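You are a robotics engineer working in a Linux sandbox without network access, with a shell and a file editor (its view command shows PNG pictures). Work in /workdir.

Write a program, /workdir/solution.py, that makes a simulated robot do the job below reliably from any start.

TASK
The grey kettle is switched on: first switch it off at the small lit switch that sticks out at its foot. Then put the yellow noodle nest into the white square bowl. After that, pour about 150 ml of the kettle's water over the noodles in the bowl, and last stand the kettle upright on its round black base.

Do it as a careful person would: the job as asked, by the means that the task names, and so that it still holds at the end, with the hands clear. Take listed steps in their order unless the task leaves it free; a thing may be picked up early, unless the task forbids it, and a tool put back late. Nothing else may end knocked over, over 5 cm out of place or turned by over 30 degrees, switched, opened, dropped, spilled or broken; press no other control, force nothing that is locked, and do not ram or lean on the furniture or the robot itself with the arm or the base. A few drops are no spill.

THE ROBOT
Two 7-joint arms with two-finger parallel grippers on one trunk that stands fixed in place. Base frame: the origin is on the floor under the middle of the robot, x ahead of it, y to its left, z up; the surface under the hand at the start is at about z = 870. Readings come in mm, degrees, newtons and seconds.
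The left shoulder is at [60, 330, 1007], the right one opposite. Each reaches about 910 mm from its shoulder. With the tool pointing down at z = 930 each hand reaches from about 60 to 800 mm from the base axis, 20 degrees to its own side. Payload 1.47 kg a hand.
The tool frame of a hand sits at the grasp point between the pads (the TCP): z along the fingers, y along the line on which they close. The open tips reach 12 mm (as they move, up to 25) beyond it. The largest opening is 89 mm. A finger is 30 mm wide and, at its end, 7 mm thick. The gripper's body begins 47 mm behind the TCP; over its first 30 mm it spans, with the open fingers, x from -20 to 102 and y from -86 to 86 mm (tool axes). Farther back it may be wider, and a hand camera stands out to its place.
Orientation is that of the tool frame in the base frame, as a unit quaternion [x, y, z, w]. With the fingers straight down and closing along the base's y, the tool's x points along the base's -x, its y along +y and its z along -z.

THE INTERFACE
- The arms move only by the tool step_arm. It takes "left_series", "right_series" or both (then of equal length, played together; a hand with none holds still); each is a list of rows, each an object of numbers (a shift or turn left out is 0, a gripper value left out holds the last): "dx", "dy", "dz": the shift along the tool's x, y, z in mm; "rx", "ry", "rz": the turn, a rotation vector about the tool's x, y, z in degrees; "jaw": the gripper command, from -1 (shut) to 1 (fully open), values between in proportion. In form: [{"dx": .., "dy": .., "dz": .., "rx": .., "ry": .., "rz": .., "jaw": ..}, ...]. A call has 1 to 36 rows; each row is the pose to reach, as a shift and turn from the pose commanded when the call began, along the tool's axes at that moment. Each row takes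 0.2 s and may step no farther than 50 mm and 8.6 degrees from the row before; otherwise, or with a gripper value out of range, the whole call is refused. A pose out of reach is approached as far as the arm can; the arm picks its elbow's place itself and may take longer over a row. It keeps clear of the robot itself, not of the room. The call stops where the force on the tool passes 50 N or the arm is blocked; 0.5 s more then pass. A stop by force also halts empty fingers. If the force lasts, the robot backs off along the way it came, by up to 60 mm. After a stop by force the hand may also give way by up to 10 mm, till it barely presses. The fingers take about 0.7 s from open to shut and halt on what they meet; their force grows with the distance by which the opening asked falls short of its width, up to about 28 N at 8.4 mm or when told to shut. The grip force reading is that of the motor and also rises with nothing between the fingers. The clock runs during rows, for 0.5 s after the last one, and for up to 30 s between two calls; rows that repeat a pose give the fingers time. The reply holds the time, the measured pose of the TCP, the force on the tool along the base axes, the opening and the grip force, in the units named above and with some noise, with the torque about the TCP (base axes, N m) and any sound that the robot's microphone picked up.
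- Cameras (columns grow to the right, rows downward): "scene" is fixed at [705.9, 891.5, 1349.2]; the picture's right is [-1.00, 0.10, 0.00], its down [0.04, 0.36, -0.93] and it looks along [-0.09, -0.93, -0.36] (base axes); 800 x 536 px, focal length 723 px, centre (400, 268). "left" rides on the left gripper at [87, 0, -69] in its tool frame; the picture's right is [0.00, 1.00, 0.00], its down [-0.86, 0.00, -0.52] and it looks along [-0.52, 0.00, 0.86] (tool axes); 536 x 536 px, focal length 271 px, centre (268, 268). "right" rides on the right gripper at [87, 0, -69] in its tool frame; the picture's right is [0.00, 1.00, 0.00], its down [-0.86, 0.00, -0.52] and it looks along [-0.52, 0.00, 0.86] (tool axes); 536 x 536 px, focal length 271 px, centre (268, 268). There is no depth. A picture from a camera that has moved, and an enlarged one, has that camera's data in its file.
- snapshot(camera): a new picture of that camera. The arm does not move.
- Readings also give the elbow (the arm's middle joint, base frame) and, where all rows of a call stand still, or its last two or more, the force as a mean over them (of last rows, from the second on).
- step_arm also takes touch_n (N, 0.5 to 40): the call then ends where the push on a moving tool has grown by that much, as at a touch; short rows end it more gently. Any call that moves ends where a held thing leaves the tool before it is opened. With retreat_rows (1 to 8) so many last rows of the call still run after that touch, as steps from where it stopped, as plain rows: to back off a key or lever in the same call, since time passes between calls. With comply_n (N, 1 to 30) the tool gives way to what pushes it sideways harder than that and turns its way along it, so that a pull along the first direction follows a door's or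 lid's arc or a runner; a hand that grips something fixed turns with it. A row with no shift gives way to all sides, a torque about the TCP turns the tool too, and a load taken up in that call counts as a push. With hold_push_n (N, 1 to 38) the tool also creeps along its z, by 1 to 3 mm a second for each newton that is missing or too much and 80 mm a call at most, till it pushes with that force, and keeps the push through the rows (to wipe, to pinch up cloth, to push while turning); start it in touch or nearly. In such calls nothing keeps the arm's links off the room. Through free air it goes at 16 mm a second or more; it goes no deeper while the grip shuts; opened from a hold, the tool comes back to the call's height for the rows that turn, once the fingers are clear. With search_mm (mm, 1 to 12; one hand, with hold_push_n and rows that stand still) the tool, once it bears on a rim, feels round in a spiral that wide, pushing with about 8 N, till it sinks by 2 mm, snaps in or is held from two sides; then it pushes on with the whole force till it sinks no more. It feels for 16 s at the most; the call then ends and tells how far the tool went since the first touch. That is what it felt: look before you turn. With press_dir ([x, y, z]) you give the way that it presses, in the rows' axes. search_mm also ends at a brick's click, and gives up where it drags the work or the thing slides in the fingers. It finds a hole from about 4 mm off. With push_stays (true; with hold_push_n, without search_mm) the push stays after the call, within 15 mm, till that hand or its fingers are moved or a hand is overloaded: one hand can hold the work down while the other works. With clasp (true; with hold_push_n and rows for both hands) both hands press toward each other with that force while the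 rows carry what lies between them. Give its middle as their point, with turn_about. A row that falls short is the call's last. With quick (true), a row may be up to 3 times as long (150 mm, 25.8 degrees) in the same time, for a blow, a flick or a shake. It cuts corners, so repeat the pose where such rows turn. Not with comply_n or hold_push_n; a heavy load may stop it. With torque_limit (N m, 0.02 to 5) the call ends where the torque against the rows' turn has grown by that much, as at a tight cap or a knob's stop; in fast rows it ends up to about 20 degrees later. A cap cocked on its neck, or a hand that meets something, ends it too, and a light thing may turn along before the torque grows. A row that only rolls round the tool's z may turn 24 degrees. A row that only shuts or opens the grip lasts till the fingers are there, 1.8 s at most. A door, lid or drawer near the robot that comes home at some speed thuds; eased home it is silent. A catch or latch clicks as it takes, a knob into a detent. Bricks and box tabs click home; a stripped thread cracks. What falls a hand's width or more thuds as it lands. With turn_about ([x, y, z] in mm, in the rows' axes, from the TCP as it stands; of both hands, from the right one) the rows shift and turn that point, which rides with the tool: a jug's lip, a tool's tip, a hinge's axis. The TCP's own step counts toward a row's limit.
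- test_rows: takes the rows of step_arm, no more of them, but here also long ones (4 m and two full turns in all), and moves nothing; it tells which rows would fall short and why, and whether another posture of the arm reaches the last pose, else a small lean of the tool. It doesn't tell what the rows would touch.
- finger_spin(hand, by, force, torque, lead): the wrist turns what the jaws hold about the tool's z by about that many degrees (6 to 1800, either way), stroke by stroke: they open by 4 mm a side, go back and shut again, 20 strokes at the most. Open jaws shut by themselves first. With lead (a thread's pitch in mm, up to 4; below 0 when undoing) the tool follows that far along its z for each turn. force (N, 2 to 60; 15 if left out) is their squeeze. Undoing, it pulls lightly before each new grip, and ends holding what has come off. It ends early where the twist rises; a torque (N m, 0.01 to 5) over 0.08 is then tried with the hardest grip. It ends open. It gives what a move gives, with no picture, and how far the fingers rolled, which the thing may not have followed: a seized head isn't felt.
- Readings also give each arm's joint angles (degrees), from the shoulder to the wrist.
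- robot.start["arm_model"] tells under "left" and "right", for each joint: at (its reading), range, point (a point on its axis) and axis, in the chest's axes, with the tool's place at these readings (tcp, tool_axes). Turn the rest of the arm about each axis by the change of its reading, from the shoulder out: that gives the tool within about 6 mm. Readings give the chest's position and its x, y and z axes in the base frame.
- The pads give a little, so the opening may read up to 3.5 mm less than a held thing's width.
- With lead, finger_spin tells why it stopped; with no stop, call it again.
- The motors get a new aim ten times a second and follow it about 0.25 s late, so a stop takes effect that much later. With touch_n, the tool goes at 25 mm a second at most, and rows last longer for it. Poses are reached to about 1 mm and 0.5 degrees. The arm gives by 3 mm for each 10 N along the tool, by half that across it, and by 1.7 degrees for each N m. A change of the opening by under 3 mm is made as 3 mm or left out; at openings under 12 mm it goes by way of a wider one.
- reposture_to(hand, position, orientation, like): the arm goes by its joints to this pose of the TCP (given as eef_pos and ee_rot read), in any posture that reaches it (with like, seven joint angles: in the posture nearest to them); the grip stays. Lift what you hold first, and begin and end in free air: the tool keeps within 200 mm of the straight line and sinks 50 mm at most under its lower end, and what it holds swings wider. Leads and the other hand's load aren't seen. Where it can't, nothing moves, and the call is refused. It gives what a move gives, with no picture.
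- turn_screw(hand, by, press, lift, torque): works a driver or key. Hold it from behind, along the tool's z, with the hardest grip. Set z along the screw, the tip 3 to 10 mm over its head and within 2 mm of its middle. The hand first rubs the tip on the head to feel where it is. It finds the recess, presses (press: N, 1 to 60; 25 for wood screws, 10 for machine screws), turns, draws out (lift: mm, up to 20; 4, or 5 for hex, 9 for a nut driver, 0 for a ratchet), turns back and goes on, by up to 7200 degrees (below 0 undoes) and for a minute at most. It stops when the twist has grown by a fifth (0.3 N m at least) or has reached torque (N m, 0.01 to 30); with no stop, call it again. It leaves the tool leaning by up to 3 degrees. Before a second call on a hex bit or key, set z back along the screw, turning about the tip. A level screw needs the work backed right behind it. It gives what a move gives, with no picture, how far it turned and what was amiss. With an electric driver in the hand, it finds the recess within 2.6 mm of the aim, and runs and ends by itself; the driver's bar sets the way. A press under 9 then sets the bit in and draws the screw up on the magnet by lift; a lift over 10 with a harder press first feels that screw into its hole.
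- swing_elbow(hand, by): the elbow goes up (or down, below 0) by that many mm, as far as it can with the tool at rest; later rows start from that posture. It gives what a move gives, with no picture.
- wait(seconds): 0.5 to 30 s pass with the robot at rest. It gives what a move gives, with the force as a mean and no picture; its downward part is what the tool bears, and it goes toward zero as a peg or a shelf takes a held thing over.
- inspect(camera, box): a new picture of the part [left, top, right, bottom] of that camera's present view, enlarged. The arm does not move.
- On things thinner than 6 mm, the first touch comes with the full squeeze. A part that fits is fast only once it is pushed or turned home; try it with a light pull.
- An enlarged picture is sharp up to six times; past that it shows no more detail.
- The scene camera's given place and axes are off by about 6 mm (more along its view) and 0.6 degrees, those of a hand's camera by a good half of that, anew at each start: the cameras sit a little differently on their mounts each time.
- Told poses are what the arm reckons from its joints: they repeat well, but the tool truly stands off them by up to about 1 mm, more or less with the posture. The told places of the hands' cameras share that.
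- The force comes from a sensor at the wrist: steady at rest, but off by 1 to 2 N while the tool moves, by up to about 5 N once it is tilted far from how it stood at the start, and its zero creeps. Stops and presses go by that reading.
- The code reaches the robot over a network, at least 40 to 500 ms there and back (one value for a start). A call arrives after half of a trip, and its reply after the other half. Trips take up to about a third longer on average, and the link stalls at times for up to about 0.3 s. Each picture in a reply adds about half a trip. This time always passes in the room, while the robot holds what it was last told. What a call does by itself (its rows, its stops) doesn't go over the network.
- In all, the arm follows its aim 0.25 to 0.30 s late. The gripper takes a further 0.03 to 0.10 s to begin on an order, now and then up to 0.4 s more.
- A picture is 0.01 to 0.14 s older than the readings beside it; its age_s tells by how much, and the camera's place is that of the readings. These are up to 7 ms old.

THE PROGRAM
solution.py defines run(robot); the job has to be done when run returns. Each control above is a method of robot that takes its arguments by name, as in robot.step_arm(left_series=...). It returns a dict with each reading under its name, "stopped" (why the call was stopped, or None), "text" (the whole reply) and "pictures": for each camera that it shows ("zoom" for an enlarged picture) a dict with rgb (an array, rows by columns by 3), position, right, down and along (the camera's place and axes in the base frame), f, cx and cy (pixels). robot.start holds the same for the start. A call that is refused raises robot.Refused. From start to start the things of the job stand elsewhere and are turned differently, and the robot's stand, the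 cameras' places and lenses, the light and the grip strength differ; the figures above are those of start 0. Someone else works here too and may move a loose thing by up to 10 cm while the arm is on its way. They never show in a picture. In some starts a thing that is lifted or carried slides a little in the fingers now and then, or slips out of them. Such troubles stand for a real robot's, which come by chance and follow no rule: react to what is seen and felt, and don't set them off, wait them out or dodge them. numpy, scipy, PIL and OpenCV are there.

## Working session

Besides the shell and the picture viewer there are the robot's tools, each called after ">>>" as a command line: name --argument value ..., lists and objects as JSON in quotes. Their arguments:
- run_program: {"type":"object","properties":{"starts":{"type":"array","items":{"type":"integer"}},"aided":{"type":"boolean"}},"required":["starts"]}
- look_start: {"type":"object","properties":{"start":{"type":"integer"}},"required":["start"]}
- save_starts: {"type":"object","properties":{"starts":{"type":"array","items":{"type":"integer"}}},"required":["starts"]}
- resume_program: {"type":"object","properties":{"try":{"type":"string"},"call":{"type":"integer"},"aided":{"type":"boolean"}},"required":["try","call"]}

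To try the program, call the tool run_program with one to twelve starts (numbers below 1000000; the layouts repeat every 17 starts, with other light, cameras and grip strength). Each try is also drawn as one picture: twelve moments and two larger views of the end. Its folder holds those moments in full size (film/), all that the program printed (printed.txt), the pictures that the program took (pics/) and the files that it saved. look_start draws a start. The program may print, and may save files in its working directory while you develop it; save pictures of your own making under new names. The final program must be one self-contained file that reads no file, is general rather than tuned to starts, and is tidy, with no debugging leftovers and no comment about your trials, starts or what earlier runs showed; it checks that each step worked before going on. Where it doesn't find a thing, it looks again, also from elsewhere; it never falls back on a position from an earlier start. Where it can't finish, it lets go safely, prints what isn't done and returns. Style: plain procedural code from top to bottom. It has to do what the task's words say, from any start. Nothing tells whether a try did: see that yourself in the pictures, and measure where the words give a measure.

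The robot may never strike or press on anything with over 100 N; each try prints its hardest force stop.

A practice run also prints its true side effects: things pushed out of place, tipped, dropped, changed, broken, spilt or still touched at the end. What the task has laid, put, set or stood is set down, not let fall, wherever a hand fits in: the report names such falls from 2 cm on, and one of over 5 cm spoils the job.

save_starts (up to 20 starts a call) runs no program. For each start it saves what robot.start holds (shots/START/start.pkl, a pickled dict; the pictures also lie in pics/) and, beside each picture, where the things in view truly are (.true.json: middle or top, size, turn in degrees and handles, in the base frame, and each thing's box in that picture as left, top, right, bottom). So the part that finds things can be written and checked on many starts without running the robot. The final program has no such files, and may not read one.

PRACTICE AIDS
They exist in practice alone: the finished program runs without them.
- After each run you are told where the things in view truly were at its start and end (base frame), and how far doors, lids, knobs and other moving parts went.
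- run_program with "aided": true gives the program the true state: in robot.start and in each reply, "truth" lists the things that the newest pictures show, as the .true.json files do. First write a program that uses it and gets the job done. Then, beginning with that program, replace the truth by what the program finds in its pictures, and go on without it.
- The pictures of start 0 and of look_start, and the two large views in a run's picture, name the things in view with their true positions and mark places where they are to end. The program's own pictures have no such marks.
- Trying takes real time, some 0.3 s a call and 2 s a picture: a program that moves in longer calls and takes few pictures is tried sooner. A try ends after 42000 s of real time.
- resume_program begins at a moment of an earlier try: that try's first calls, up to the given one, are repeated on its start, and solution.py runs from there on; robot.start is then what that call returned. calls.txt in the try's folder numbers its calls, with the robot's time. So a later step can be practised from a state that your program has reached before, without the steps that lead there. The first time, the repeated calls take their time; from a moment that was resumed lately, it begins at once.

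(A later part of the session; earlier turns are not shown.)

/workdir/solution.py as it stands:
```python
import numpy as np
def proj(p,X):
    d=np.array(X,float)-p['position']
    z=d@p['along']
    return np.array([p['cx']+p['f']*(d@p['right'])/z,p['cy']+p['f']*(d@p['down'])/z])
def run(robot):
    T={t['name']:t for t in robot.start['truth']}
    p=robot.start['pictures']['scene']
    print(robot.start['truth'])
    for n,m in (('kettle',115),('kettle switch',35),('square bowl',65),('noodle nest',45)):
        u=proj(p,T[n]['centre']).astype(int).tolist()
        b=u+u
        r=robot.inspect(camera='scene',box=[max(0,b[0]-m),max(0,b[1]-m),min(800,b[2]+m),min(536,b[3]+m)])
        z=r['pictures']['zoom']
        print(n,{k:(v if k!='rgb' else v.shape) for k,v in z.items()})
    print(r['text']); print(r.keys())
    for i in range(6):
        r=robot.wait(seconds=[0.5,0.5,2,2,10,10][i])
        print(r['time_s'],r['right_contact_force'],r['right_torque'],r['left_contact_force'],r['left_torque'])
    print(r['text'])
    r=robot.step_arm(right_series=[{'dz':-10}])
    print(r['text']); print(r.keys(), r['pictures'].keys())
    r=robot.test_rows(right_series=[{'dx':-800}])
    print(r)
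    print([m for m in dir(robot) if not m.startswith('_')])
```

```bash
cd /workdir; cat > lib.py <<'E'
import numpy as np, cv2, pickle
from scipy.spatial.transform import Rotation as Rot
np.set_printoptions(precision=2,suppress=True,linewidth=170)
def ori(yaw,pitch,roll=0):
    y,p=np.radians([yaw,pitch])
    z=np.array([np.cos(y)*np.cos(p),np.sin(y)*np.cos(p),-np.sin(p)])
    x=np.array([np.cos(y)*np.sin(p),np.sin(y)*np.sin(p),np.cos(p)])
    return np.c_[x,np.cross(z,x),z]@Rot.from_euler('z',roll,degrees=True).as_matrix()
def rot(v): return Rot.from_rotvec(np.radians(v)).as_matrix()
def rotvec(R): return np.degrees(Rot.from_matrix(R).as_rotvec())
def hd(a): return np.array([np.cos(np.radians(a)),np.sin(np.radians(a)),0.])
UP=np.array([0,0,1.])
def proj(p,X):
    d=np.array(X,float)-p['position']
    z=d@p['along']
    return np.stack([p['cx']+p['f']*(d@p['right'])/z,p['cy']+p['f']*(d@p['down'])/z],-1)
G={}
def init(robot):
    G['robot']=robot; G['r']=robot.start; G['n']=0
def note(r):
    if 'left_eef_pos' in r: G['r']=r
    return r
def pose(h):
    r=G['r']; return np.array(r[h+'_eef_pos'],float),Rot.from_quat(r[h+'_ee_rot']).as_matrix()
def jawv(mm): return float(np.clip(mm/89*2-1,-1,1))
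def mkrow(p0,R0,p,R,jaw=None):
    d=R0.T@(p-p0); v=rotvec(R0.T@R)
    row=dict(zip(('dx','dy','dz','rx','ry','rz'),map(float,np.r_[d,v])))
    if jaw is not None: row['jaw']=jawv(jaw)
    return row
def step(h,rows,**kw):
    r=note(G['robot'].step_arm(**{h+'_series':rows},**kw))
    if r['stopped']: print('   STOP',r['stopped'])
    return r
def go(h,p,R=None,jaw=None,mm=30,deg=7,hold=0,**kw):
    p=np.array(p,float)
    while True:
        p0,R0=pose(h)
        R=R0 if R is None else R
        v=rotvec(R0.T@R)
        n=int(max(1,np.ceil(np.linalg.norm(p-p0)/mm),np.ceil(np.linalg.norm(v)/deg)))
        m=min(n,36-hold)
        rows=[mkrow(p0,R0,p0+(p-p0)*k/n,R0@rot(v*k/n),jaw) for k in range(1,m+1)]
        r=step(h,rows+[rows[-1]]*hold,**kw)
        if m==n or r['stopped']: return r
def grip(h,mm,n=1):
    return step(h,[{'jaw':jawv(mm)}]*n)
def show(h,tag=''):
    r=G['r'];p,R=pose(h)
    z=R[:,2]
    print(f"{tag:10s} t={r['time_s']:.1f} p={p} yaw={np.degrees(np.arctan2(z[1],z[0])):.1f} pit={-np.degrees(np.arcsin(z[2])):.1f} ry={R[2,1]:.3f} F={r.get(h+'_mean force',r[h+'_contact_force'])} T={r[h+'_torque']} gap={r[h+'_finger_gap']} gf={r[h+'_grasp_force']} q={np.round(r[h+'_joint angles']).astype(int).tolist()}")
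def truth(n=None):
    T={t['name']:t for t in G['r']['truth']}
    return T if n is None else T.get(n)
def snap(c):
    r=G['robot'].snapshot(camera=c)
    if 'truth' in r: G['r']=dict(G['r'],truth=r['truth'])
    return r['pictures'][c]
def zoom(c,box):
    return G['robot'].inspect(camera=c,box=[int(b) for b in box])['pictures']['zoom']
def zoomat(c,pic,X,m):
    u=proj(pic,X);H,W=pic['rgb'].shape[:2]
    return zoom(c,[max(0,u[0]-m),max(0,u[1]-m),min(W,u[0]+m),min(H,u[1]+m)])
def wait(s): return note(G['robot'].wait(seconds=s))
def kaxis():
    k=truth('kettle'); c=np.array(k['centre']); return np.array([*(c-31.5*hd(k['yaw']))[:2],0.])
E
cat > e1.py <<'E'
def run(robot):
    init(robot)
    sc=robot.start['pictures']['scene']
    K=kaxis(); sw=np.array(truth('kettle switch')['centre'])
    h='right'
    go('left',[330,330,1200]); 
    r=go(h,[500,-170,1150],ori(15,70,90)); show(h)
    r=go(h,[560,-170,1100],ori(15,30,0)); show(h); print(r['text'][-400:])
    snap(h)
    d=hd(30)
    go(h,sw-d*130+UP*110,ori(30,45)); show(h); snap(h)
    go(h,sw-d*50+UP*50,ori(30,45),jaw=45); show(h); snap(h)
    p=pose(h)[0]
    zoomat('scene',sc,p-d*40+UP*40,110)
    go(h,K+[-150,-150,1100],ori(30,20)); show(h); snap(h)
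    go(h,K+[-170,-60,1200],ori(20,35)); show(h); snap(h)
    go(h,K+[-170,-260,1000],ori(45,0)); show(h); snap(h)
    zoomat('scene',sc,pose(h)[0]-hd(45)*60,130)
    go(h,[480,-200,1000],ori(-40,0),jaw=89); show(h)
    zoomat('scene',sc,pose(h)[0]-hd(-40)*60,190)
    go(h,[480,-200,1000],ori(-40,0,-90),jaw=64); show(h)
    zoomat('scene',sc,pose(h)[0]-hd(-40)*60,190)
    grip(h,25,5); show(h)
    zoomat('scene',sc,pose(h)[0]-hd(-40)*60,190)
    print(G['r']['text'])
E
cat lib.py e1.py > solution.py
```

```text
(no output)
```

>>> run_program --starts '[13]' --aided true

```text
start 13: the program ran to its end; ended at 24 s after 22 calls; force stops 0; side effects: none; picture: runs/004_start13/film.png
truly, at the start (base frame, mm): kettle switch middle [764.0, -57.0, 899.0], turned to 14.0 degrees (shut 0.0, open 14.0); noodle nest middle [328.0, 94.0, 884.0], turned 80.0 degrees; square bowl middle [586.0, -6.0, 904.0], turned -34.0 degrees; kettle middle [860.0, -33.0, 984.0], turned -90.0 degrees; kitchen scale tare button middle [484.0, 155.0, 889.0], slid to -0.0 (shut 0.0, open 2.0); dish cloth middle [333.0, -244.0, 885.0], its own corners [[401.0, -131.0, 871.0], [404.0, -280.0, 874.0], [295.0, -337.0, 872.0], [184.0, -202.0, 866.0]], 40% lying open; kitchen scale middle [570.0, 210.0, 879.0], turned -90.0 degrees
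truly, at the end (base frame, mm): kettle switch middle [764.0, -57.0, 899.0], turned to 14.0 degrees (shut 0.0, open 14.0); noodle nest middle [328.0, 94.0, 884.0], turned 80.0 degrees; square bowl middle [586.0, -6.0, 904.0], turned -34.0 degrees; kettle middle [860.0, -33.0, 984.0], turned -90.0 degrees; dish cloth middle [333.0, -244.0, 885.0], its own corners [[401.0, -131.0, 871.0], [404.0, -280.0, 874.0], [295.0, -337.0, 872.0], [184.0, -202.0, 866.0]], 40% lying open; kitchen scale tare button middle [484.0, 155.0, 889.0], slid to -0.0 (shut 0.0, open 2.0); kitchen scale middle [570.0, 210.0, 879.0], turned -90.0 degrees; tongs middle [575.0, 514.0, 885.0], turned -90.0 degrees; measuring jug middle [350.0, 685.0, 942.0], turned -90.0 degrees
truly, parts that move: kettle switch turns from 0 (shut) to 14 (open) degrees: 14 at the start, 14 to 14 on the way, 14 at the end; kitchen scale tare button slides from 0 (shut) to 2 (open) mm: -0 at the start, -0 to -0 on the way, -0 at the end
087.0]
right hand out of reach, approached as far as the arm can: row 1 (row 1: joint 7 at its end (1 is at the shoulder); short by 7.0 mm and 7.0 degrees)
right joints allow a turn about the tool's z of: [230.0, 0.0]
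chest position: [0.1, 0.2, 1006.9]
chest axes: [[1.0, 0.0, 0.0], [0.0, 1.0, 0.0], [0.0, 0.0, 1.0]]
           t=9.6 p=[ 451.7 -175.7 1175.2] yaw=-1.9 pit=75.3 ry=-0.245 F=[0.3, 0.2, -0.1] T=[-0.04, 0.04, -0.01] gap=88.9 gf=0.1 q=[165, -84, -23, 98, -92, 154, -176]
           t=11.6 p=[ 451.7 -175.7 1175.2] yaw=-1.9 pit=75.3 ry=-0.245 F=[0.4, 0.5, -0.3] T=[-0.08, 0.05, -0.02] gap=45.2 gf=0.1 q=[165, -84, -23, 98, -92, 154, -176]
           t=13.6 p=[ 451.7 -175.7 1175.2] yaw=-1.9 pit=75.3 ry=-0.245 F=[0.5, 0.5, 0.0] T=[-0.08, 0.09, -0.03] gap=45.2 gf=0.0 q=[165, -84, -23, 98, -92, 154, -176]
           t=15.2 p=[ 451.7 -175.7 1175.2] yaw=-1.9 pit=75.3 ry=-0.245 F=[0.4, 0.1, -0.2] T=[-0.01, 0.06, 0.0] gap=45.2 gf=0.0 q=[165, -84, -23, 98, -92, 154, -176]
           t=16.7 p=[ 451.7 -175.7 1175.2] yaw=-1.9 pit=75.3 ry=-0.245 F=[0.2, 0.3, -0.3] T=[-0.04, 0.03, -0.01] gap=45.2 gf=0.1 q=[165, -84, -23, 98, -92, 154, -176]
           t=18.7 p=[ 451.4 -175.9 1172.8] yaw=-3.4 pit=75.6 ry=-0.242 F=[-0.1, 0.2, -0.2] T=[-0.03, -0.01, -0.01] gap=88.9 gf=0.0 q=[165, -84, -24, 98, -92, 154, -176]
           t=20.2 p=[ 450.2 -176.1 1171.9] yaw=-5.5 pit=75.8 ry=-0.239 F=[0.2, 0.1, 0.1] T=[-0.02, 0.04, 0.0] gap=64.0 gf=0.0 q=[163, -83, -25, 98, -90, 152, -175]
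           t=22.9 p=[ 450.2 -176.  1171.8] yaw=-4.9 pit=75.8 ry=-0.239 F=[0.04, 0.11, 0.06] T=[-0.02, 0.01, -0.01] gap=25.0 gf=0.0 q=[163, -83, -25, 98, -90, 152, -175]
time_s: 22.9
left_eef_pos: [329.7, 329.9, 1199.8]
left_ee_rot: [0.0, 1.0, -0.001, -0.001]
left_contact_force: [0.0, 0.2, 0.1]
left_mean force: [-0.15, 0.34, 0.03]
left_torque: [-0.03, -0.01, 0.0]
left_finger_gap: 88.9
left_grasp_force: 0.1
left_joint angles: [58.8, -43.0, -28.7, 106.2, -20.5, 111.7, -150.9]
left_elbow: [-4.1, 484.9, 1252.8]
right_eef_pos: [450.2, -176.0, 1171.8]
right_ee_rot: [-0.586, 0.801, -0.081, 0.093]
right_contact_force: [0.0, 0.1, 0.1]
right_mean force: [0.04, 0.11, 0.06]
right_torque: [-0.02, 0.01, -0.01]
right_finger_gap: 25.0
right_grasp_force: 0.0
right_joint angles: [163.2, -82.8, -25.3, 97.7, -89.7, 152.1, -175.2]
right_elbow: [339.0, -391.2, 1091.0]
right joints allow a turn about the tool's z of: [350.0, 0.0]
chest position: [0.1, 0.2, 1006.9]
chest axes: [[1.0, 0.0, 0.0], [0.0, 1.0, 0.0], [0.0, 0.0, 1.0]]
```

```bash
cd /workdir; cat >> lib.py <<'E'
from scipy.optimize import least_squares
def fk(h,q):
    m=G['robot'].start.get('arm_model',None) or G['model']; m=m[h]
    R=np.eye(3);t=np.zeros(3)
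    for i in range(7):
        p=np.array(m['point'][i]);a=np.array(m['axis'][i]);a=a/np.linalg.norm(a)
        Ri=rot(a*(q[i]-m['at'][i]))
        t=t+R@(p-Ri@p);R=R@Ri
    return R@np.array(m['tcp'])+t+[0,0,1007],R@np.array(m['tool_axes']).T
def ik(h,pos,A,q0,w=0.01):
    rg=np.array([[-175,175],[-116,118],[-175,175],[-3,181],[-175,175],[-95,178],[-175,175]],float)
    q0=np.array(q0,float)
    def f(q):
        p,B=fk(h,q)
        return np.r_[p-pos,rotvec(B@A.T)*3,w*(q-q0)]
    r=least_squares(f,np.clip(q0,rg[:,0]+1,rg[:,1]-1),bounds=(rg[:,0],rg[:,1]))
    return r.x,np.linalg.norm(r.fun[:6])
def repost(h,p,R,like):
    r=note(G['robot'].reposture_to(hand=h,position=[float(x) for x in p],orientation=Rot.from_matrix(R).as_quat().tolist(),like=[float(x) for x in like]))
    if r['stopped']: print('   STOP',r['stopped'])
    return r
E
python3 - <<'E'
s=open('/workdir/lib.py').read()
s=s.replace("""    if r['stopped']: print('   STOP',r['stopped'])
    return r
def go""","""    if r['stopped']: print('   STOP',r['stopped'])
    for l in r['text'].split('\\n'):
        if not l.startswith(('left_','right_','time_s','chest','right joints','left joints')): print('   NOTE',l)
    return r
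def go""")
open('/workdir/lib.py','w').write(s)
s=open('/workdir/e1.py').read()
s=s.replace("""    r=go(h,[500,-170,1150],ori(15,70,90)); show(h)
    r=go(h,[560,-170,1100],ori(15,30,0)); show(h); print(r['text'][-400:])
""","""    P,R=np.array([560,-170,1150.]),ori(15,40,0)
    q,e=ik(h,P,R,[15,0,0,120,0,20,0]); print(q,e)
    r=repost(h,P,R,q); show(h)
""").replace("    print(G['r']['text'])\n","")
open('/workdir/e1.py','w').write(s)
E
cat lib.py e1.py > solution.py
```

```text
(no output)
```

>>> run_program --starts '[13]' --aided true

```text
start 13: the program ran to its end; ended at 36 s after 21 calls; force stops 0; side effects: pressed on table with the arm or base; picture: runs/005_start13/film.png
truly, at the start (base frame, mm): kettle switch middle [764.0, -57.0, 899.0], turned to 14.0 degrees (shut 0.0, open 14.0); noodle nest middle [328.0, 94.0, 884.0], turned 80.0 degrees; square bowl middle [586.0, -6.0, 904.0], turned -34.0 degrees; kettle middle [860.0, -33.0, 984.0], turned -90.0 degrees; kitchen scale tare button middle [484.0, 155.0, 889.0], slid to -0.0 (shut 0.0, open 2.0); dish cloth middle [333.0, -244.0, 885.0], its own corners [[401.0, -131.0, 871.0], [404.0, -280.0, 874.0], [295.0, -337.0, 872.0], [184.0, -202.0, 866.0]], 40% lying open; kitchen scale middle [570.0, 210.0, 879.0], turned -90.0 degrees
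truly, at the end (base frame, mm): kettle switch middle [764.0, -57.0, 899.0], turned to 14.0 degrees (shut 0.0, open 14.0); noodle nest middle [328.0, 94.0, 884.0], turned 80.0 degrees; square bowl middle [586.0, -6.0, 904.0], turned -34.0 degrees; kettle middle [860.0, -33.0, 984.0], turned -90.0 degrees; dish cloth middle [333.0, -244.0, 885.0], its own corners [[401.0, -131.0, 871.0], [404.0, -280.0, 874.0], [295.0, -337.0, 872.0], [184.0, -202.0, 866.0]], 40% lying open; kitchen scale tare button middle [484.0, 155.0, 889.0], slid to -0.0 (shut 0.0, open 2.0); kitchen scale middle [570.0, 210.0, 879.0], turned -90.0 degrees; kettle lid middle [861.0, -5.0, 1085.0], turned to -0.0 degrees (shut 0.0, open 82.0); tongs middle [575.0, 514.0, 885.0], turned -90.0 degrees; kettle base middle [860.0, -2.0, 881.0], turned -90.0 degrees
truly, parts that move: kettle switch turns from 0 (shut) to 14 (open) degrees: 14 at the start, 14 to 14 on the way, 14 at the end; kitchen scale tare button slides from 0 (shut) to 2 (open) mm: -0 at the start, -0 to -0 on the way, -0 at the end; kettle lid turns from 0 (shut) to 82 (open) degrees: -0 at the start, -0 to -0 on the way, -0 at the end; water valve turns from 0 (shut) to 90 (open) degrees: 90 at the start, 90 to 90 on the way, 90 at the end
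[ 13.61 -22.     4.07 132.52  -2.52  19.5    5.09] 0.0011812336695098543
           t=6.0 p=[ 559.7 -170.  1150.6] yaw=15.4 pit=40.1 ry=-0.002 F=[-0.3, 0.4, 0.2] T=[-0.06, 0.01, -0.06] gap=88.9 gf=0.0 q=[15, -22, 3, 132, -3, 20, 5]
           t=8.6 p=[ 652.3 -122.6 1008.5] yaw=29.5 pit=44.9 ry=0.003 F=[0.2, 0.4, 0.3] T=[-0.06, 0.07, -0.01] gap=88.9 gf=0.1 q=[28, 8, -7, 120, 40, 10, -45]
           t=10.8 p=[720.4 -82.1 948.7] yaw=29.9 pit=45.0 ry=0.003 F=[0.1, 0.4, -0.3] T=[-0.04, 0.0, -0.02] gap=45.2 gf=0.0 q=[25, 26, -2, 103, 46, 8, -50]
           t=13.9 p=[ 710.4 -152.6 1100.8] yaw=30.0 pit=19.8 ry=-0.000 F=[0.3, 0.7, -0.2] T=[-0.02, 0.0, -0.07] gap=45.2 gf=0.2 q=[-7, 10, 26, 105, 109, 10, -117]
           t=17.2 p=[ 691.   -61.6 1199.4] yaw=20.0 pit=35.1 ry=-0.004 F=[0.4, 0.8, -0.1] T=[-0.08, 0.04, -0.06] gap=45.2 gf=0.0 q=[34, 7, -11, 97, -4, 21, 7]
           t=21.4 p=[ 689.6 -259.5 1001.2] yaw=45.1 pit=-0.0 ry=0.000 F=[0.4, 0.5, -0.4] T=[0.04, -0.05, 0.0] gap=45.2 gf=0.0 q=[-8, 19, -2, 120, 118, 68, -144]
   STOP stopped in row 7 (right hand): the arm was blocked (forearm on something outside); the commanded pose is now the measured one
   NOTE right hand out of reach, approached as far as the arm can: row 7 (row 7: joint 2, 6 at its end (1 is at the shoulder); short by 3.0 mm and 1.0 degrees)
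   NOTE the right forearm leant on something, up to 171 N
   NOTE hardest press of base, trunk or arm so far: 169 N
   NOTE stops so far: 1
   NOTE stopped in row 7 (right hand): the arm was blocked (forearm on something outside); the commanded pose is now the measured one
           t=27.2 p=[ 616.9 -273.3  999.7] yaw=11.0 pit=0.5 ry=0.005 F=[0.2, 0.6, 0.2] T=[-0.02, 0.04, -0.09] gap=88.9 gf=0.1 q=[-62, 116, 102, 146, 5, -71, -120]
   NOTE hardest press of base, trunk or arm so far: 169 N
   NOTE stops so far: 1
           t=32.4 p=[ 480.  -200.9  999.4] yaw=-40.1 pit=0.1 ry=1.000 F=[0.0, 0.4, -0.3] T=[-0.06, -0.03, -0.08] gap=63.6 gf=0.1 q=[43, 34, 9, 126, 89, -95, -110]
   NOTE hardest press of base, trunk or arm so far: 169 N
   NOTE stops so far: 1
           t=35.1 p=[ 480.  -200.9  999.5] yaw=-40.1 pit=0.1 ry=1.000 F=[0.07, 0.27, -0.12] T=[-0.03, 0.0, -0.1] gap=25.0 gf=0.0 q=[43, 34, 9, 126, 89, -95, -110]
```

```bash
cd /workdir; cat > mont.py <<'E'
import sys,glob
from PIL import Image
out=sys.argv[1]; cols=int(sys.argv[2]); sc=float(sys.argv[3]); fs=sys.argv[4:]
ims=[Image.open(f).convert('RGB') for f in fs]
ims=[i.resize((int(i.width*sc),int(i.height*sc)),Image.LANCZOS) for i in ims]
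w=max(i.width for i in ims);h=max(i.height for i in ims)
m=Image.new('RGB',(w*cols,h*((len(ims)+cols-1)//cols)))
for k,i in enumerate(ims): m.paste(i,((k%cols)*w,(k//cols)*h))
m.save(out)
E
ls runs/005_start13/pics/*.png; python3 mont.py pics/m.png 3 1 runs/005_start13/pics/0{01,02,03,05,06,07}_right.png; python3 mont.py pics/m2.png 2 0.9 runs/005_start13/pics/0{04,08,10,11}_zoom.png
```

```text
runs/005_start13/pics/000_left.png
runs/005_start13/pics/000_right.png
runs/005_start13/pics/000_scene.png
runs/005_start13/pics/004_right.png
runs/005_start13/pics/006_right.png
runs/005_start13/pics/008_right.png
runs/005_start13/pics/010_zoom.png
runs/005_start13/pics/012_right.png
runs/005_start13/pics/015_right.png
runs/005_start13/pics/017_right.png
runs/005_start13/pics/018_zoom.png
runs/005_start13/pics/021_zoom.png
runs/005_start13/pics/024_zoom.png
runs/005_start13/pics/027_zoom.pngTraceback (most recent call last):
  File "/workdir/mont.py", line 4, in <module>
    ims=[Image.open(f).convert('RGB') for f in fs]
         ~~~~~~~~~~^^^
    fp = builtins.open(filename, "rb")
FileNotFoundError: [Errno 2] No such file or directory: 'runs/005_start13/pics/001_right.png'
Traceback (most recent call last):
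  File "/workdir/mont.py", line 4, in <module>
    ims=[Image.open(f).convert('RGB') for f in fs]
         ~~~~~~~~~~^^^
FileNotFoundError: [Errno 2] No such file or directory: 'runs/005_start13/pics/004_zoom.png'
```

View /workdir/pics/m.png

```text
The path /workdir/pics/m.png does not exist. Please provide a valid path.
```

View /workdir/pics/m2.png

```text
The path /workdir/pics/m2.png does not exist. Please provide a valid path.
```

```bash
cd /workdir; python3 mont.py pics/m.png 3 1 runs/005_start13/pics/0{04,06,08,12,15,17}_right.png; python3 mont.py pics/m2.png 2 0.9 runs/005_start13/pics/0{10,18,24,27}_zoom.png
```

```text
(no output)
```

View /workdir/pics/m.png

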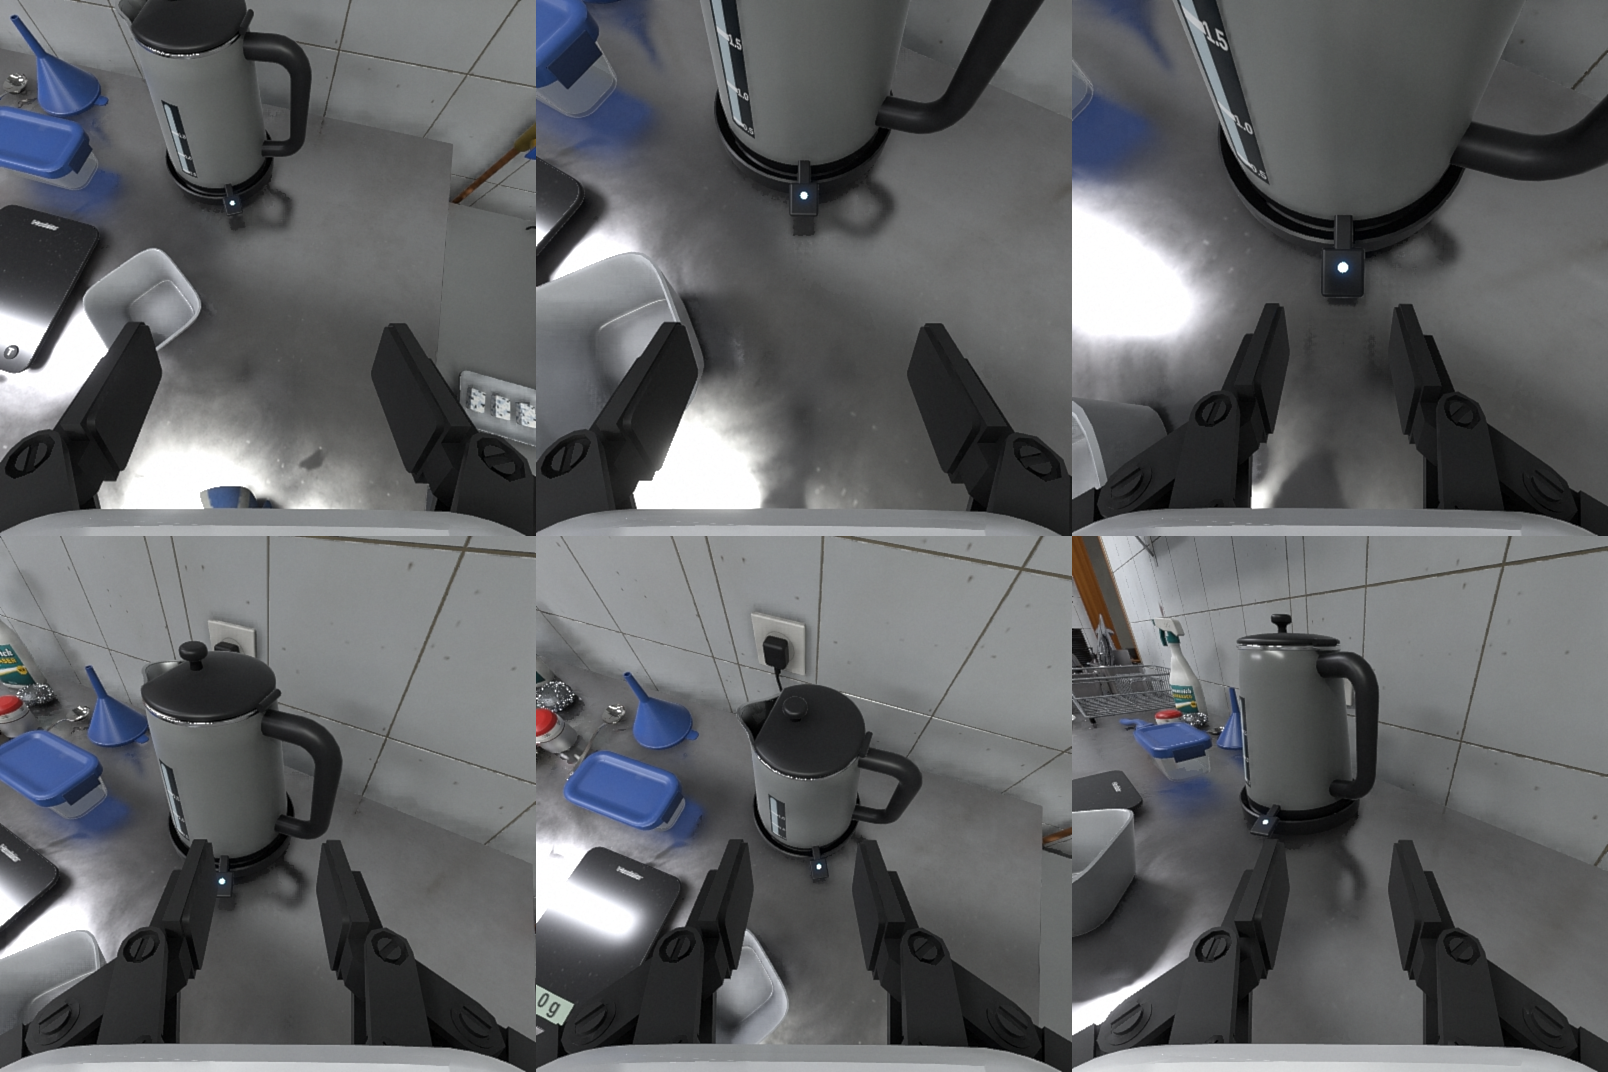

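View /workdir/pics/m2.png

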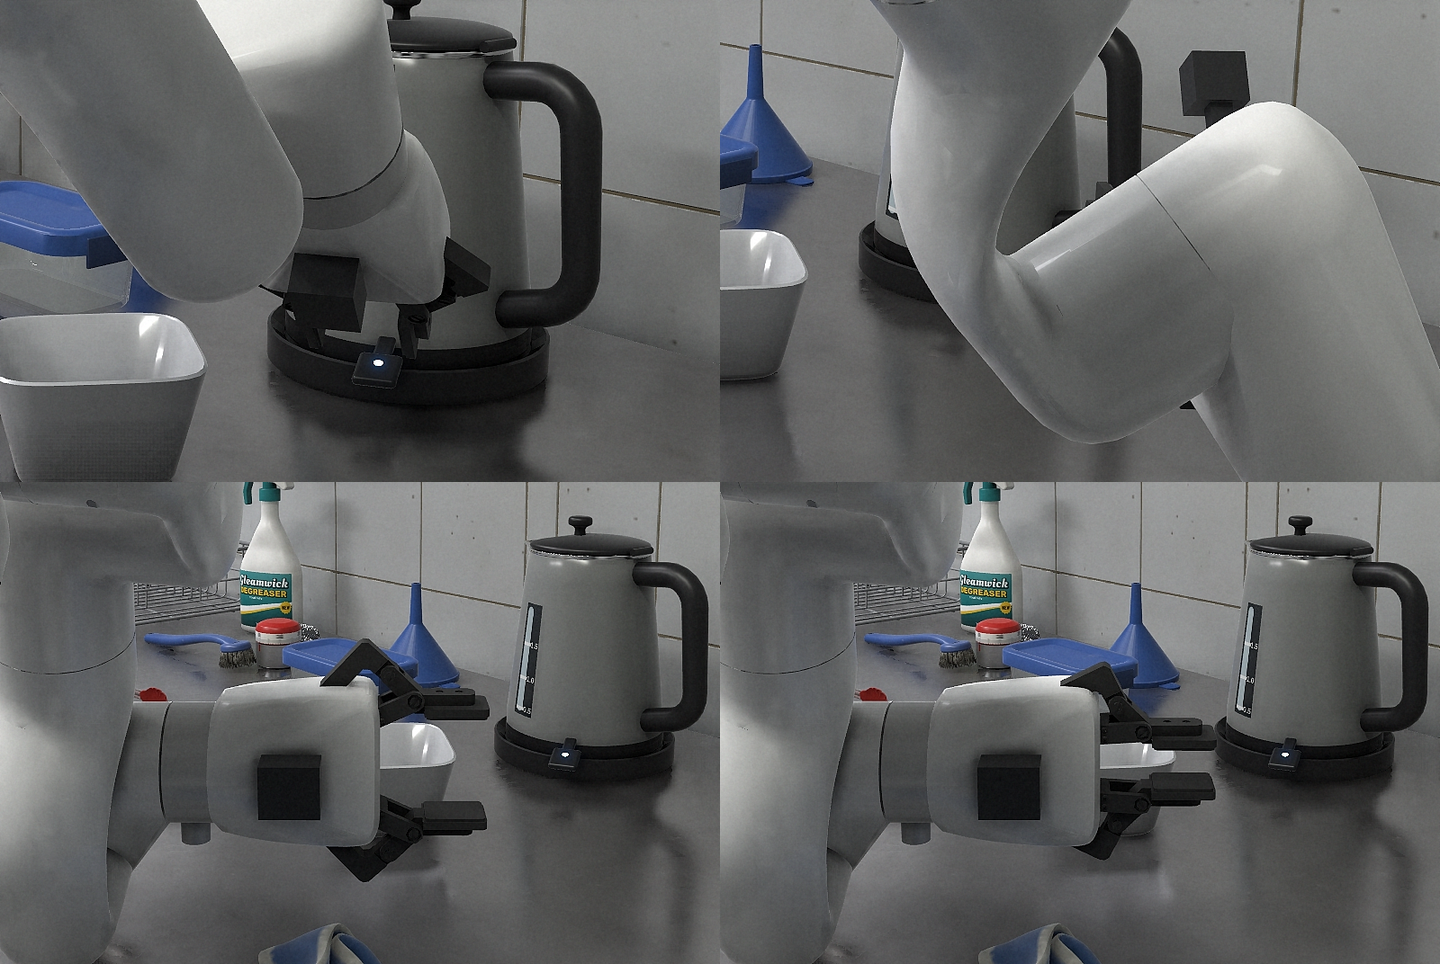

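```bash
cd /workdir; cat >> lib.py <<'E'
def kshow(tag=''):
    T=truth()
    print('   K',tag,{n:[t.get(k) for k in ('centre','yaw','tilt','handles','now') if k in t]+[(k,v) for k,v in t.items() if k not in ('name','centre','yaw','tilt','handles','now','size','foot_top_z','moves','axis','pivot','shut_open')] for n,t in T.items() if n in ('kettle','kettle switch')})
E
cat > e2.py <<'E'
def run(robot):
    init(robot)
    sc=robot.start['pictures']['scene']
    K=kaxis()
    h='right'
    go('left',[330,330,1200]); 
    d=hd(30); R=ori(30,47)
    P=K-d*121+UP*911
    P0=P-R[:,2]*120
    q,e=ik(h,P0,R,[10,0,15,120,0,20,-15]); print(q,e)
    r=repost(h,P0,R,q); show(h)
    go(h,P-R[:,2]*35,R,jaw=42); show(h)
    go(h,P,R,mm=10,touch_n=5); show(h)
    go(h,P,R); show(h)
    snap(h)
    grip(h,24,3); show(h); kshow()
    for k in range(7):
        p,R=pose(h)
        step(h,[mkrow(p,R,p+UP*2,R)]*3); show(h); kshow()
    snap(h)
    grip(h,42,3); show(h); kshow()
    go(h,P-R[:,2]*50+UP*10); snap(h); kshow()
    go(h,P0+UP*20); show(h)
    # handle
    R=ori(20,40)
    P=K+hd(-90)*125.5+UP*1015
    P0=P-hd(20)*90+UP*20
    q,e=ik(h,P0,R,G['r'][h+'_joint angles']); print(q,e)
    go(h,P0,R,jaw=50); show(h); snap(h)
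    go(h,P-hd(20)*40,R);show(h)
    go(h,P,R,touch_n=5); show(h)
    go(h,P,R); wait(2); show(h)
    grip(h,0,1); wait(2); show(h); kshow(); snap(h)
    for dz in (3,3,3,3,3,5,10,20):
        p,R=pose(h)
        step(h,[mkrow(p,R,p+UP*dz,R)]*4); show(h); kshow()
    wait(10); show(h); kshow(); snap(h)
    zoomat('scene',sc,K+UP*1020,140)
    print(G['r']['truth'])
E
cat lib.py e2.py > solution.py
```

```text
(no output)
```

>>> run_program --starts '[0]' --aided true

```text
start 0: the program ran to its end; ended at 66 s after 39 calls; force stops 0; side effects: kettle is still touched; kettle does not stay where it was left; picture: runs/006_start0/film.png
truly, at the start (base frame, mm): kettle switch middle [814.0, -107.0, 899.0], turned to 14.0 degrees (shut 0.0, open 14.0); noodle nest middle [443.0, 294.0, 884.0], turned 33.0 degrees; square bowl middle [602.0, -63.0, 904.0], turned 5.0 degrees; kettle middle [910.0, -84.0, 984.0], turned -90.0 degrees; kitchen scale tare button middle [534.0, 105.0, 889.0], slid to -0.0 (shut 0.0, open 2.0); dish cloth middle [382.0, -294.0, 885.0], its own corners [[451.0, -181.0, 871.0], [454.0, -330.0, 874.0], [345.0, -387.0, 872.0], [234.0, -252.0, 866.0]], 40% lying open; kitchen scale middle [620.0, 160.0, 879.0], turned -90.0 degrees
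truly, at the end (base frame, mm): kettle switch middle [793.0, -137.0, 956.0], turned to -0.0 degrees (shut 0.0, open 14.0); noodle nest middle [443.0, 294.0, 884.0], turned 33.0 degrees; square bowl middle [602.0, -63.0, 904.0], turned 5.0 degrees; kettle middle [893.0, -93.0, 1018.0], turned -82.0 degrees; kettle lid middle [901.0, -55.0, 1115.0], turned to -0.0 degrees (shut 0.0, open 82.0); kettle base middle [910.0, -52.0, 881.0], turned -90.0 degrees; kettle base plug middle [1088.0, 60.0, 1020.0], turned -90.0 degrees; kettle base cord middle [1037.0, 58.0, 898.0]; water valve middle [1038.0, -550.0, 938.0], turned to 90.0 degrees (shut 0.0, open 90.0); lid middle [820.0, 220.0, 929.0], turned -90.0 degrees; kitchen scale tare button middle [534.0, 105.0, 889.0], slid to -0.0 (shut 0.0, open 2.0); food box middle [820.0, 220.0, 900.0], turned -90.0 degrees
truly, parts that move: kettle switch turns from 0 (shut) to 14 (open) degrees: 14 at the start, 0 to 14 on the way, -0 at the end; kitchen scale tare button slides from 0 (shut) to 2 (open) mm: -0 at the start, -0 to -0 on the way, -0 at the end; kettle lid turns from 0 (shut) to 82 (open) degrees: -0 at the start, -0 to -0 on the way, -0 at the end; water valve turns from 0 (shut) to 90 (open) degrees: 90 at the start, 90 to 90 on the way, 90 at the end
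: [[794.0, -137.0, 959.0], [[790.0, -140.0, 963.0]], -0.0], 'kettle': [[893.0, -93.0, 1020.0], -82.0, 8, [[908.0, -184.0, 1043.0]]]}
           t=65.3 p=[ 910.8 -179.1 1056.9] yaw=20.0 pit=40.7 ry=-0.002 F=[-0.07, -0.97, -12.49] T=[-1.13, -0.25, 0.12] gap=26.8 gf=28.2 q=[6, 62, 8, 30, 4, 40, -15]
   K  {'kettle switch': [[793.0, -137.0, 956.0], [[790.0, -140.0, 961.0]], -0.0], 'kettle': [[893.0, -93.0, 1018.0], -82.0, 9, [[908.0, -184.0, 1041.0]]]}
[{'name': 'kettle switch', 'centre': [793.0, -137.0, 956.0], 'handles': [[790.0, -140.0, 961.0]], 'moves': 'turns', 'axis': [0.61, -0.79, 0.02], 'pivot': [824.0, -113.0, 951.0], 'now': -0.0, 'shut_open': [0.0, 14.0]}, {'name': 'noodle nest', 'centre': [443.0, 294.0, 884.0], 'size': [64.0, 64.0, 28.0], 'yaw': 33.0, 'tilt': 0, 'foot_top_z': [870.0, 898.0]}, {'name': 'square bowl', 'centre': [602.0, -63.0, 904.0], 'size': [116.0, 116.0, 69.0], 'yaw': 5.0, 'tilt': 0, 'foot_top_z': [870.0, 939.0]}, {'name': 'kettle', 'centre': [893.0, -93.0, 1018.0], 'size': [219.0, 156.0, 196.0], 'yaw': -82.0, 'tilt': 9, 'foot_top_z': [902.0, 1133.0], 'handles': [[908.0, -184.0, 1041.0]]}, {'name': 'kettle lid', 'centre': [900.0, -55.0, 1115.0], 'handles': [[900.0, -36.0, 1137.0]], 'moves': 'turns', 'axis': [0.98, 0.13, -0.12], 'pivot': [908.0, -112.0, 1120.0], 'now': -0.0, 'shut_open': [0.0, 82.0]}, {'name': 'kettle base', 'centre': [910.0, -52.0, 881.0], 'size': [179.0, 179.0, 23.0], 'yaw': -90.0, 'tilt': 0, 'foot_top_z': [870.0, 893.0]}, {'name': 'kettle base plug', 'centre': [1088.0, 60.0, 1020.0], 'size': [36.0, 40.0, 43.0], 'yaw': -90.0, 'tilt': 90, 'foot_top_z': [1000.0, 1040.0]}, {'name': 'kettle base cord', 'centre': [1037.0, 58.0, 898.0], 'corners': [[1081.0, 56.0, 919.0], [1027.0, 83.0, 873.0], [990.0, 80.0, 874.0], [976.0, 10.0, 878.0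]], 'top_z': 990.0}, {'name': 'water valve', 'centre': [1038.0, -550.0, 938.0], 'handles': [[1038.0, -550.0, 960.0]], 'moves': 'turns', 'axis': [-1.0, 0.0, 0.0], 'pivot': [1078.0, -550.0, 900.0], 'now': 90.0, 'shut_open': [0.0, 90.0]}, {'name': 'lid', 'centre': [820.0, 220.0, 929.0], 'size': [170.0, 98.0, 17.0], 'yaw': -90.0, 'tilt': 0, 'foot_top_z': [921.0, 938.0]}, {'name': 'kitchen scale tare button', 'centre': [534.0, 105.0, 889.0], 'handles': [[534.0, 105.0, 891.0]], 'moves': 'slides', 'axis': [0.0, 0.0, -1.0], 'now': -0.0, 'shut_open': [0.0, 2.0]}, {'name': 'food box', 'centre': [820.0, 220.0, 900.0], 'size': [162.0, 90.0, 61.0], 'yaw': -90.0, 'tilt': 0, 'foot_top_z': [870.0, 931.0]}]
```

```bash
cd /workdir; cut -c1-200 runs/006_start0/printed.txt | sed "s/'kettle switch'/sw/; s/  */ /g" | head -56; python3 mont.py pics/m.png 3 0.8 $(ls runs/006_start0/pics/*_right.png | tail -6)
```

```text
[ -7.59 22.04 23.87 103.64 14.67 15.27 -31.31] 0.0038321031840615263
 t=5.2 p=[ 734.7 -153.5 998.5] yaw=30.4 pit=47.0 ry=-0.003 F=[-0.1, -0.5, 0.6] T=[0.05, 0.06, 0.07] gap=88.8 gf=0.0 q=[-8, 22, 24, 103, 15, 16, -32]
 t=6.8 p=[ 784.1 -125.5 937. ] yaw=29.9 pit=46.9 ry=-0.000 F=[0.1, -0.5, 0.6] T=[0.06, 0.08, 0.07] gap=41.6 gf=0.0 q=[0, 37, 18, 92, 9, 12, -27]
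 t=9.0 p=[ 805.2 -113.5 910.9] yaw=29.4 pit=47.3 ry=0.006 F=[-0.1, -0.8, 0.6] T=[0.09, 0.05, 0.09] gap=41.6 gf=0.0 q=[3, 43, 16, 85, 8, 12, -26]
 t=10.0 p=[ 805. -112.3 910.7] yaw=30.5 pit=46.9 ry=-0.002 F=[0.1, -0.2, 0.4] T=[0.04, 0.06, 0.05] gap=41.6 gf=0.0 q=[2, 44, 17, 85, 8, 12, -27]
 t=12.1 p=[ 805.2 -113.2 910.6] yaw=30.3 pit=46.8 ry=-0.003 F=[0.02, -0.51, 0.43] T=[-0.04, -0.04, 0.07] gap=26.0 gf=16.8 q=[2, 44, 17, 85, 8, 12, -27]
 K {sw: [[814.0, -107.0, 899.0], [[809.0, -110.0, 901.0]], 13.9], 'kettle': [[910.0, -84.0, 984.0], -90.0, 0, [[910.0, -177.0, 999.0]]]}
 t=13.5 p=[ 805.1 -113.2 910.8] yaw=30.4 pit=47.1 ry=-0.004 F=[0.54, -0.06, -2.19] T=[0.15, 0.22, -0.19] gap=26.0 gf=16.9 q=[3, 44, 17, 84, 8, 12, -26]
 K {sw: [[814.0, -107.0, 899.0], [[809.0, -110.0, 901.0]], 13.7], 'kettle': [[910.0, -84.0, 984.0], -90.0, 0, [[910.0, -177.0, 999.0]]]}
 t=14.8 p=[ 805.6 -113.4 912.2] yaw=30.5 pit=47.4 ry=-0.006 F=[0.89, -0.36, -6.02] T=[0.02, 0.33, -0.01] gap=26.0 gf=16.6 q=[3, 43, 17, 84, 8, 13, -26]
 K {sw: [[814.0, -107.0, 900.0], [[809.0, -110.0, 903.0]], 13.7], 'kettle': [[911.0, -84.0, 984.0], -90.0, 0, [[911.0, -177.0, 1000.0]]]}
 t=16.2 p=[ 805.7 -113.1 915.3] yaw=30.4 pit=47.3 ry=-0.005 F=[0.27, -0.76, -6.24] T=[0.04, 0.29, 0.0] gap=26.0 gf=16.7 q=[3, 43, 17, 84, 8, 13, -26]
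 K {sw: [[815.0, -107.0, 903.0], [[810.0, -110.0, 906.0]], 13.6], 'kettle': [[912.0, -83.0, 986.0], -90.0, 1, [[913.0, -176.0, 1002.0]]]}
 t=17.6 p=[ 805.8 -113.2 917.2] yaw=30.5 pit=47.4 ry=-0.005 F=[0.31, -0.86, -6.22] T=[0.02, 0.35, 0.01] gap=26.0 gf=17.1 q=[3, 43, 17, 84, 8, 14, -26]
 K {sw: [[815.0, -107.0, 905.0], [[810.0, -110.0, 908.0]], 13.8], 'kettle': [[913.0, -82.0, 987.0], -90.0, 2, [[914.0, -175.0, 1004.0]]]}
 t=19.0 p=[ 805.9 -113. 919. ] yaw=30.4 pit=47.3 ry=-0.005 F=[1.05, -0.54, -6.3] T=[0.05, 0.3, -0.05] gap=26.0 gf=16.7 q=[3, 43, 16, 84, 8, 14, -26]
 K {sw: [[815.0, -107.0, 907.0], [[810.0, -110.0, 910.0]], 13.6], 'kettle': [[914.0, -82.0, 988.0], -90.0, 3, [[915.0, -175.0, 1005.0]]]}
 t=20.4 p=[ 806.3 -112.7 921.3] yaw=30.2 pit=47.3 ry=-0.004 F=[2.22, -0.07, -6.46] T=[0.05, 0.31, -0.08] gap=26.0 gf=17.2 q=[3, 43, 16, 84, 8, 14, -26]
 K {sw: [[815.0, -107.0, 910.0], [[810.0, -109.0, 913.0]], 13.6], 'kettle': [[915.0, -81.0, 989.0], -90.0, 3, [[916.0, -174.0, 1007.0]]]}
 t=21.9 p=[ 806.5 -112.3 923.6] yaw=30.2 pit=47.3 ry=-0.004 F=[3.2, 0.23, -6.84] T=[0.04, 0.32, -0.09] gap=26.0 gf=16.5 q=[3, 43, 16, 84, 8, 14, -26]
 K {sw: [[815.0, -106.0, 912.0], [[811.0, -109.0, 915.0]], 13.7], 'kettle': [[916.0, -80.0, 990.0], -90.0, 4, [[917.0, -173.0, 1008.0]]]}
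 t=24.8 p=[ 806.4 -112.7 923.2] yaw=30.6 pit=47.4 ry=-0.008 F=[-0.49, -0.87, -0.47] T=[0.08, 0.03, 0.08] gap=41.6 gf=0.1 q=[3, 43, 16, 83, 8, 14, -26]
 K {sw: [[813.0, -108.0, 899.0], [[808.0, -110.0, 901.0]], 14.0], 'kettle': [[909.0, -85.0, 984.0], -91.0, 0, [[908.0, -179.0, 999.0]]]}
 K {sw: [[813.0, -108.0, 899.0], [[808.0, -110.0, 901.0]], 14.0], 'kettle': [[909.0, -85.0, 984.0], -91.0, 0, [[908.0, -179.0, 999.0]]]}
 t=27.9 p=[ 734.5 -153.9 1018.9] yaw=30.2 pit=46.8 ry=-0.001 F=[-0.1, -0.6, 0.4] T=[0.07, 0.04, 0.06] gap=41.6 gf=0.1 q=[-8, 21, 24, 102, 14, 18, -30]
[ -3.52 32.78 15.35 85.18 10.81 14.29 -23.55] 0.0016531590827679856
 t=29.7 p=[ 825.8 -207.8 1035.2] yaw=20.0 pit=40.0 ry=0.001 F=[-0.3, -0.7, 0.5] T=[0.09, 0.04, 0.09] gap=49.6 gf=0.0 q=[-4, 33, 16, 85, 10, 14, -23]
 t=31.2 p=[ 871.8 -192.3 1015.4] yaw=19.8 pit=40.0 ry=0.002 F=[-0.2, -0.4, 0.6] T=[0.06, 0.03, 0.05] gap=49.6 gf=0.1 q=[1, 45, 12, 68, 7, 18, -20]
 t=33.6 p=[ 909.8 -177.7 1014.9] yaw=20.5 pit=39.9 ry=-0.007 F=[0.0, -0.7, 0.8] T=[0.08, 0.08, 0.1] gap=49.6 gf=0.1 q=[5, 58, 10, 45, 5, 28, -17]
 t=37.3 p=[ 910.6 -177.8 1014.4] yaw=20.0 pit=40.1 ry=0.001 F=[-0.08, -0.89, 0.58] T=[0.09, 0.07, 0.11] gap=49.6 gf=0.1 q=[5, 59, 10, 44, 5, 29, -17]
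 t=41.3 p=[ 910.7 -177.6 1014.3] yaw=19.1 pit=40.3 ry=0.018 F=[0.97, 0.31, 0.6] T=[-0.45, -0.01, 0.08] gap=24.0 gf=27.7 q=[5, 59, 9, 44, 4, 29, -17]
 K {sw: [[813.0, -110.0, 899.0], [[808.0, -113.0, 901.0]], 14.0], 'kettle': [[909.0, -87.0, 984.0], -90.0, 0, [[909.0, -180.0, 999.0]]]}
 t=43.2 p=[ 911.1 -177.7 1014.4] yaw=19.1 pit=40.2 ry=0.021 F=[-0.25, -0.06, -3.39] T=[-0.51, -0.24, 0.29] gap=24.0 gf=27.7 q=[5, 59, 9, 44, 4, 29, -17]
 K {sw: [[814.0, -110.0, 899.0], [[809.0, -113.0, 901.0]], 14.0], 'kettle': [[909.0, -87.0, 984.0], -90.0, 0, [[909.0, -180.0, 999.0]]]}
 t=44.8 p=[ 910.7 -177.6 1015.6] yaw=18.8 pit=40.5 ry=0.027 F=[0.31, -0.41, -9.53] T=[-0.76, -0.08, 0.07] gap=24.0 gf=27.3 q=[6, 59, 8, 43, 4, 30, -16]
 K {sw: [[813.0, -110.0, 900.0], [[808.0, -113.0, 902.0]], 14.0], 'kettle': [[909.0, -87.0, 985.0], -90.0, 0, [[909.0, -180.0, 1000.0]]]}
 t=46.4 p=[ 910.6 -177.9 1016.8] yaw=18.4 pit=40.7 ry=0.032 F=[0.5, -0.72, -10.44] T=[-0.92, -0.11, 0.03] gap=24.0 gf=27.9 q=[6, 59, 8, 43, 4, 30, -16]
 K {sw: [[813.0, -111.0, 901.0], [[807.0, -114.0, 904.0]], 14.0], 'kettle': [[909.0, -87.0, 985.0], -90.0, 1, [[909.0, -181.0, 1002.0]]]}
 t=48.1 p=[ 911. -177.8 1019.7] yaw=18.5 pit=40.7 ry=0.033 F=[0.23, -0.74, -10.82] T=[-0.98, -0.14, 0.08] gap=24.0 gf=27.5 q=[6, 59, 8, 42, 4, 30, -16]
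 K {sw: [[807.0, -117.0, 906.0], [[802.0, -120.0, 909.0]], 14.0], 'kettle': [[904.0, -88.0, 987.0], -88.0, 2, [[909.0, -181.0, 1004.0]]]}
 NOTE heard: click
 t=49.7 p=[ 911. -177.9 1022.8] yaw=18.5 pit=40.7 ry=0.033 F=[0.12, -1.02, -11.06] T=[-0.97, -0.17, 0.09] gap=24.0 gf=28.0 q=[6, 59, 8, 42, 4, 31, -16]
 K {sw: [[804.0, -120.0, 919.0], [[800.0, -123.0, 923.0]], 0.0], 'kettle': [[902.0, -88.0, 989.0], -87.0, 3, [[908.0, -181.0, 1007.0]]]}
 t=51.2 p=[ 911.4 -178.3 1026.6] yaw=18.2 pit=40.8 ry=0.037 F=[0.22, -0.98, -11.92] T=[-1.09, -0.22, 0.11] gap=24.0 gf=27.4 q=[6, 60, 8, 40, 3, 32, -16]
 K {sw: [[798.0, -128.0, 926.0], [[794.0, -131.0, 930.0]], -0.0], 'kettle': [[897.0, -90.0, 992.0], -84.0, 6, [[909.0, -182.0, 1012.0]]]}
 t=53.0 p=[ 910.5 -179.4 1037.8] yaw=19.6 pit=40.4 ry=0.005 F=[-0.15, -0.76, -12.3] T=[-1.18, -0.23, 0.11] gap=26.8 gf=28.1 q=[6, 59, 9, 39, 4, 34, -16]
 K {sw: [[794.0, -136.0, 937.0], [[791.0, -139.0, 941.0]], -0.0], 'kettle': [[894.0, -93.0, 999.0], -82.0, 8, [[908.0, -184.0, 1022.0]]]}
 t=54.6 p=[ 910.7 -179.9 1059.4] yaw=19.8 pit=40.6 ry=-0.000 F=[-0.04, -0.74, -12.24] T=[-1.13, -0.24, 0.13] gap=26.8 gf=27.4 q=[6, 62, 8, 30, 4, 40, -15]
 K {sw: [[794.0, -137.0, 959.0], [[790.0, -140.0, 963.0]], -0.0], 'kettle': [[893.0, -93.0, 1020.0], -82.0, 8, [[908.0, -184.0, 1043.0]]]}
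 t=65.3 p=[ 910.8 -179.1 1056.9] yaw=20.0 pit=40.7 ry=-0.002 F=[-0.07, -0.97, -12.49] T=[-1.13, -0.25, 0.12] gap=26.8 gf=28.2 q=[6, 62, 8, 30, 4, 40, -15]
 K {sw: [[793.0, -137.0, 956.0], [[790.0, -140.0, 961.0]], -0.0], 'kettle': [[893.0, -93.0, 1018.0], -82.0, 9, [[908.0, -184.0, 1041.0]]]}
[{'name': sw, 'centre': [793.0, -137.0, 956.0], 'handles': [[790.0, -140.0, 961.0]], 'moves': 'turns', 'axis': [0.61, -0.79, 0.02], 'pivot': [824.0, -113.0, 951.0], 'now': -0.0, 'shut_ope
```

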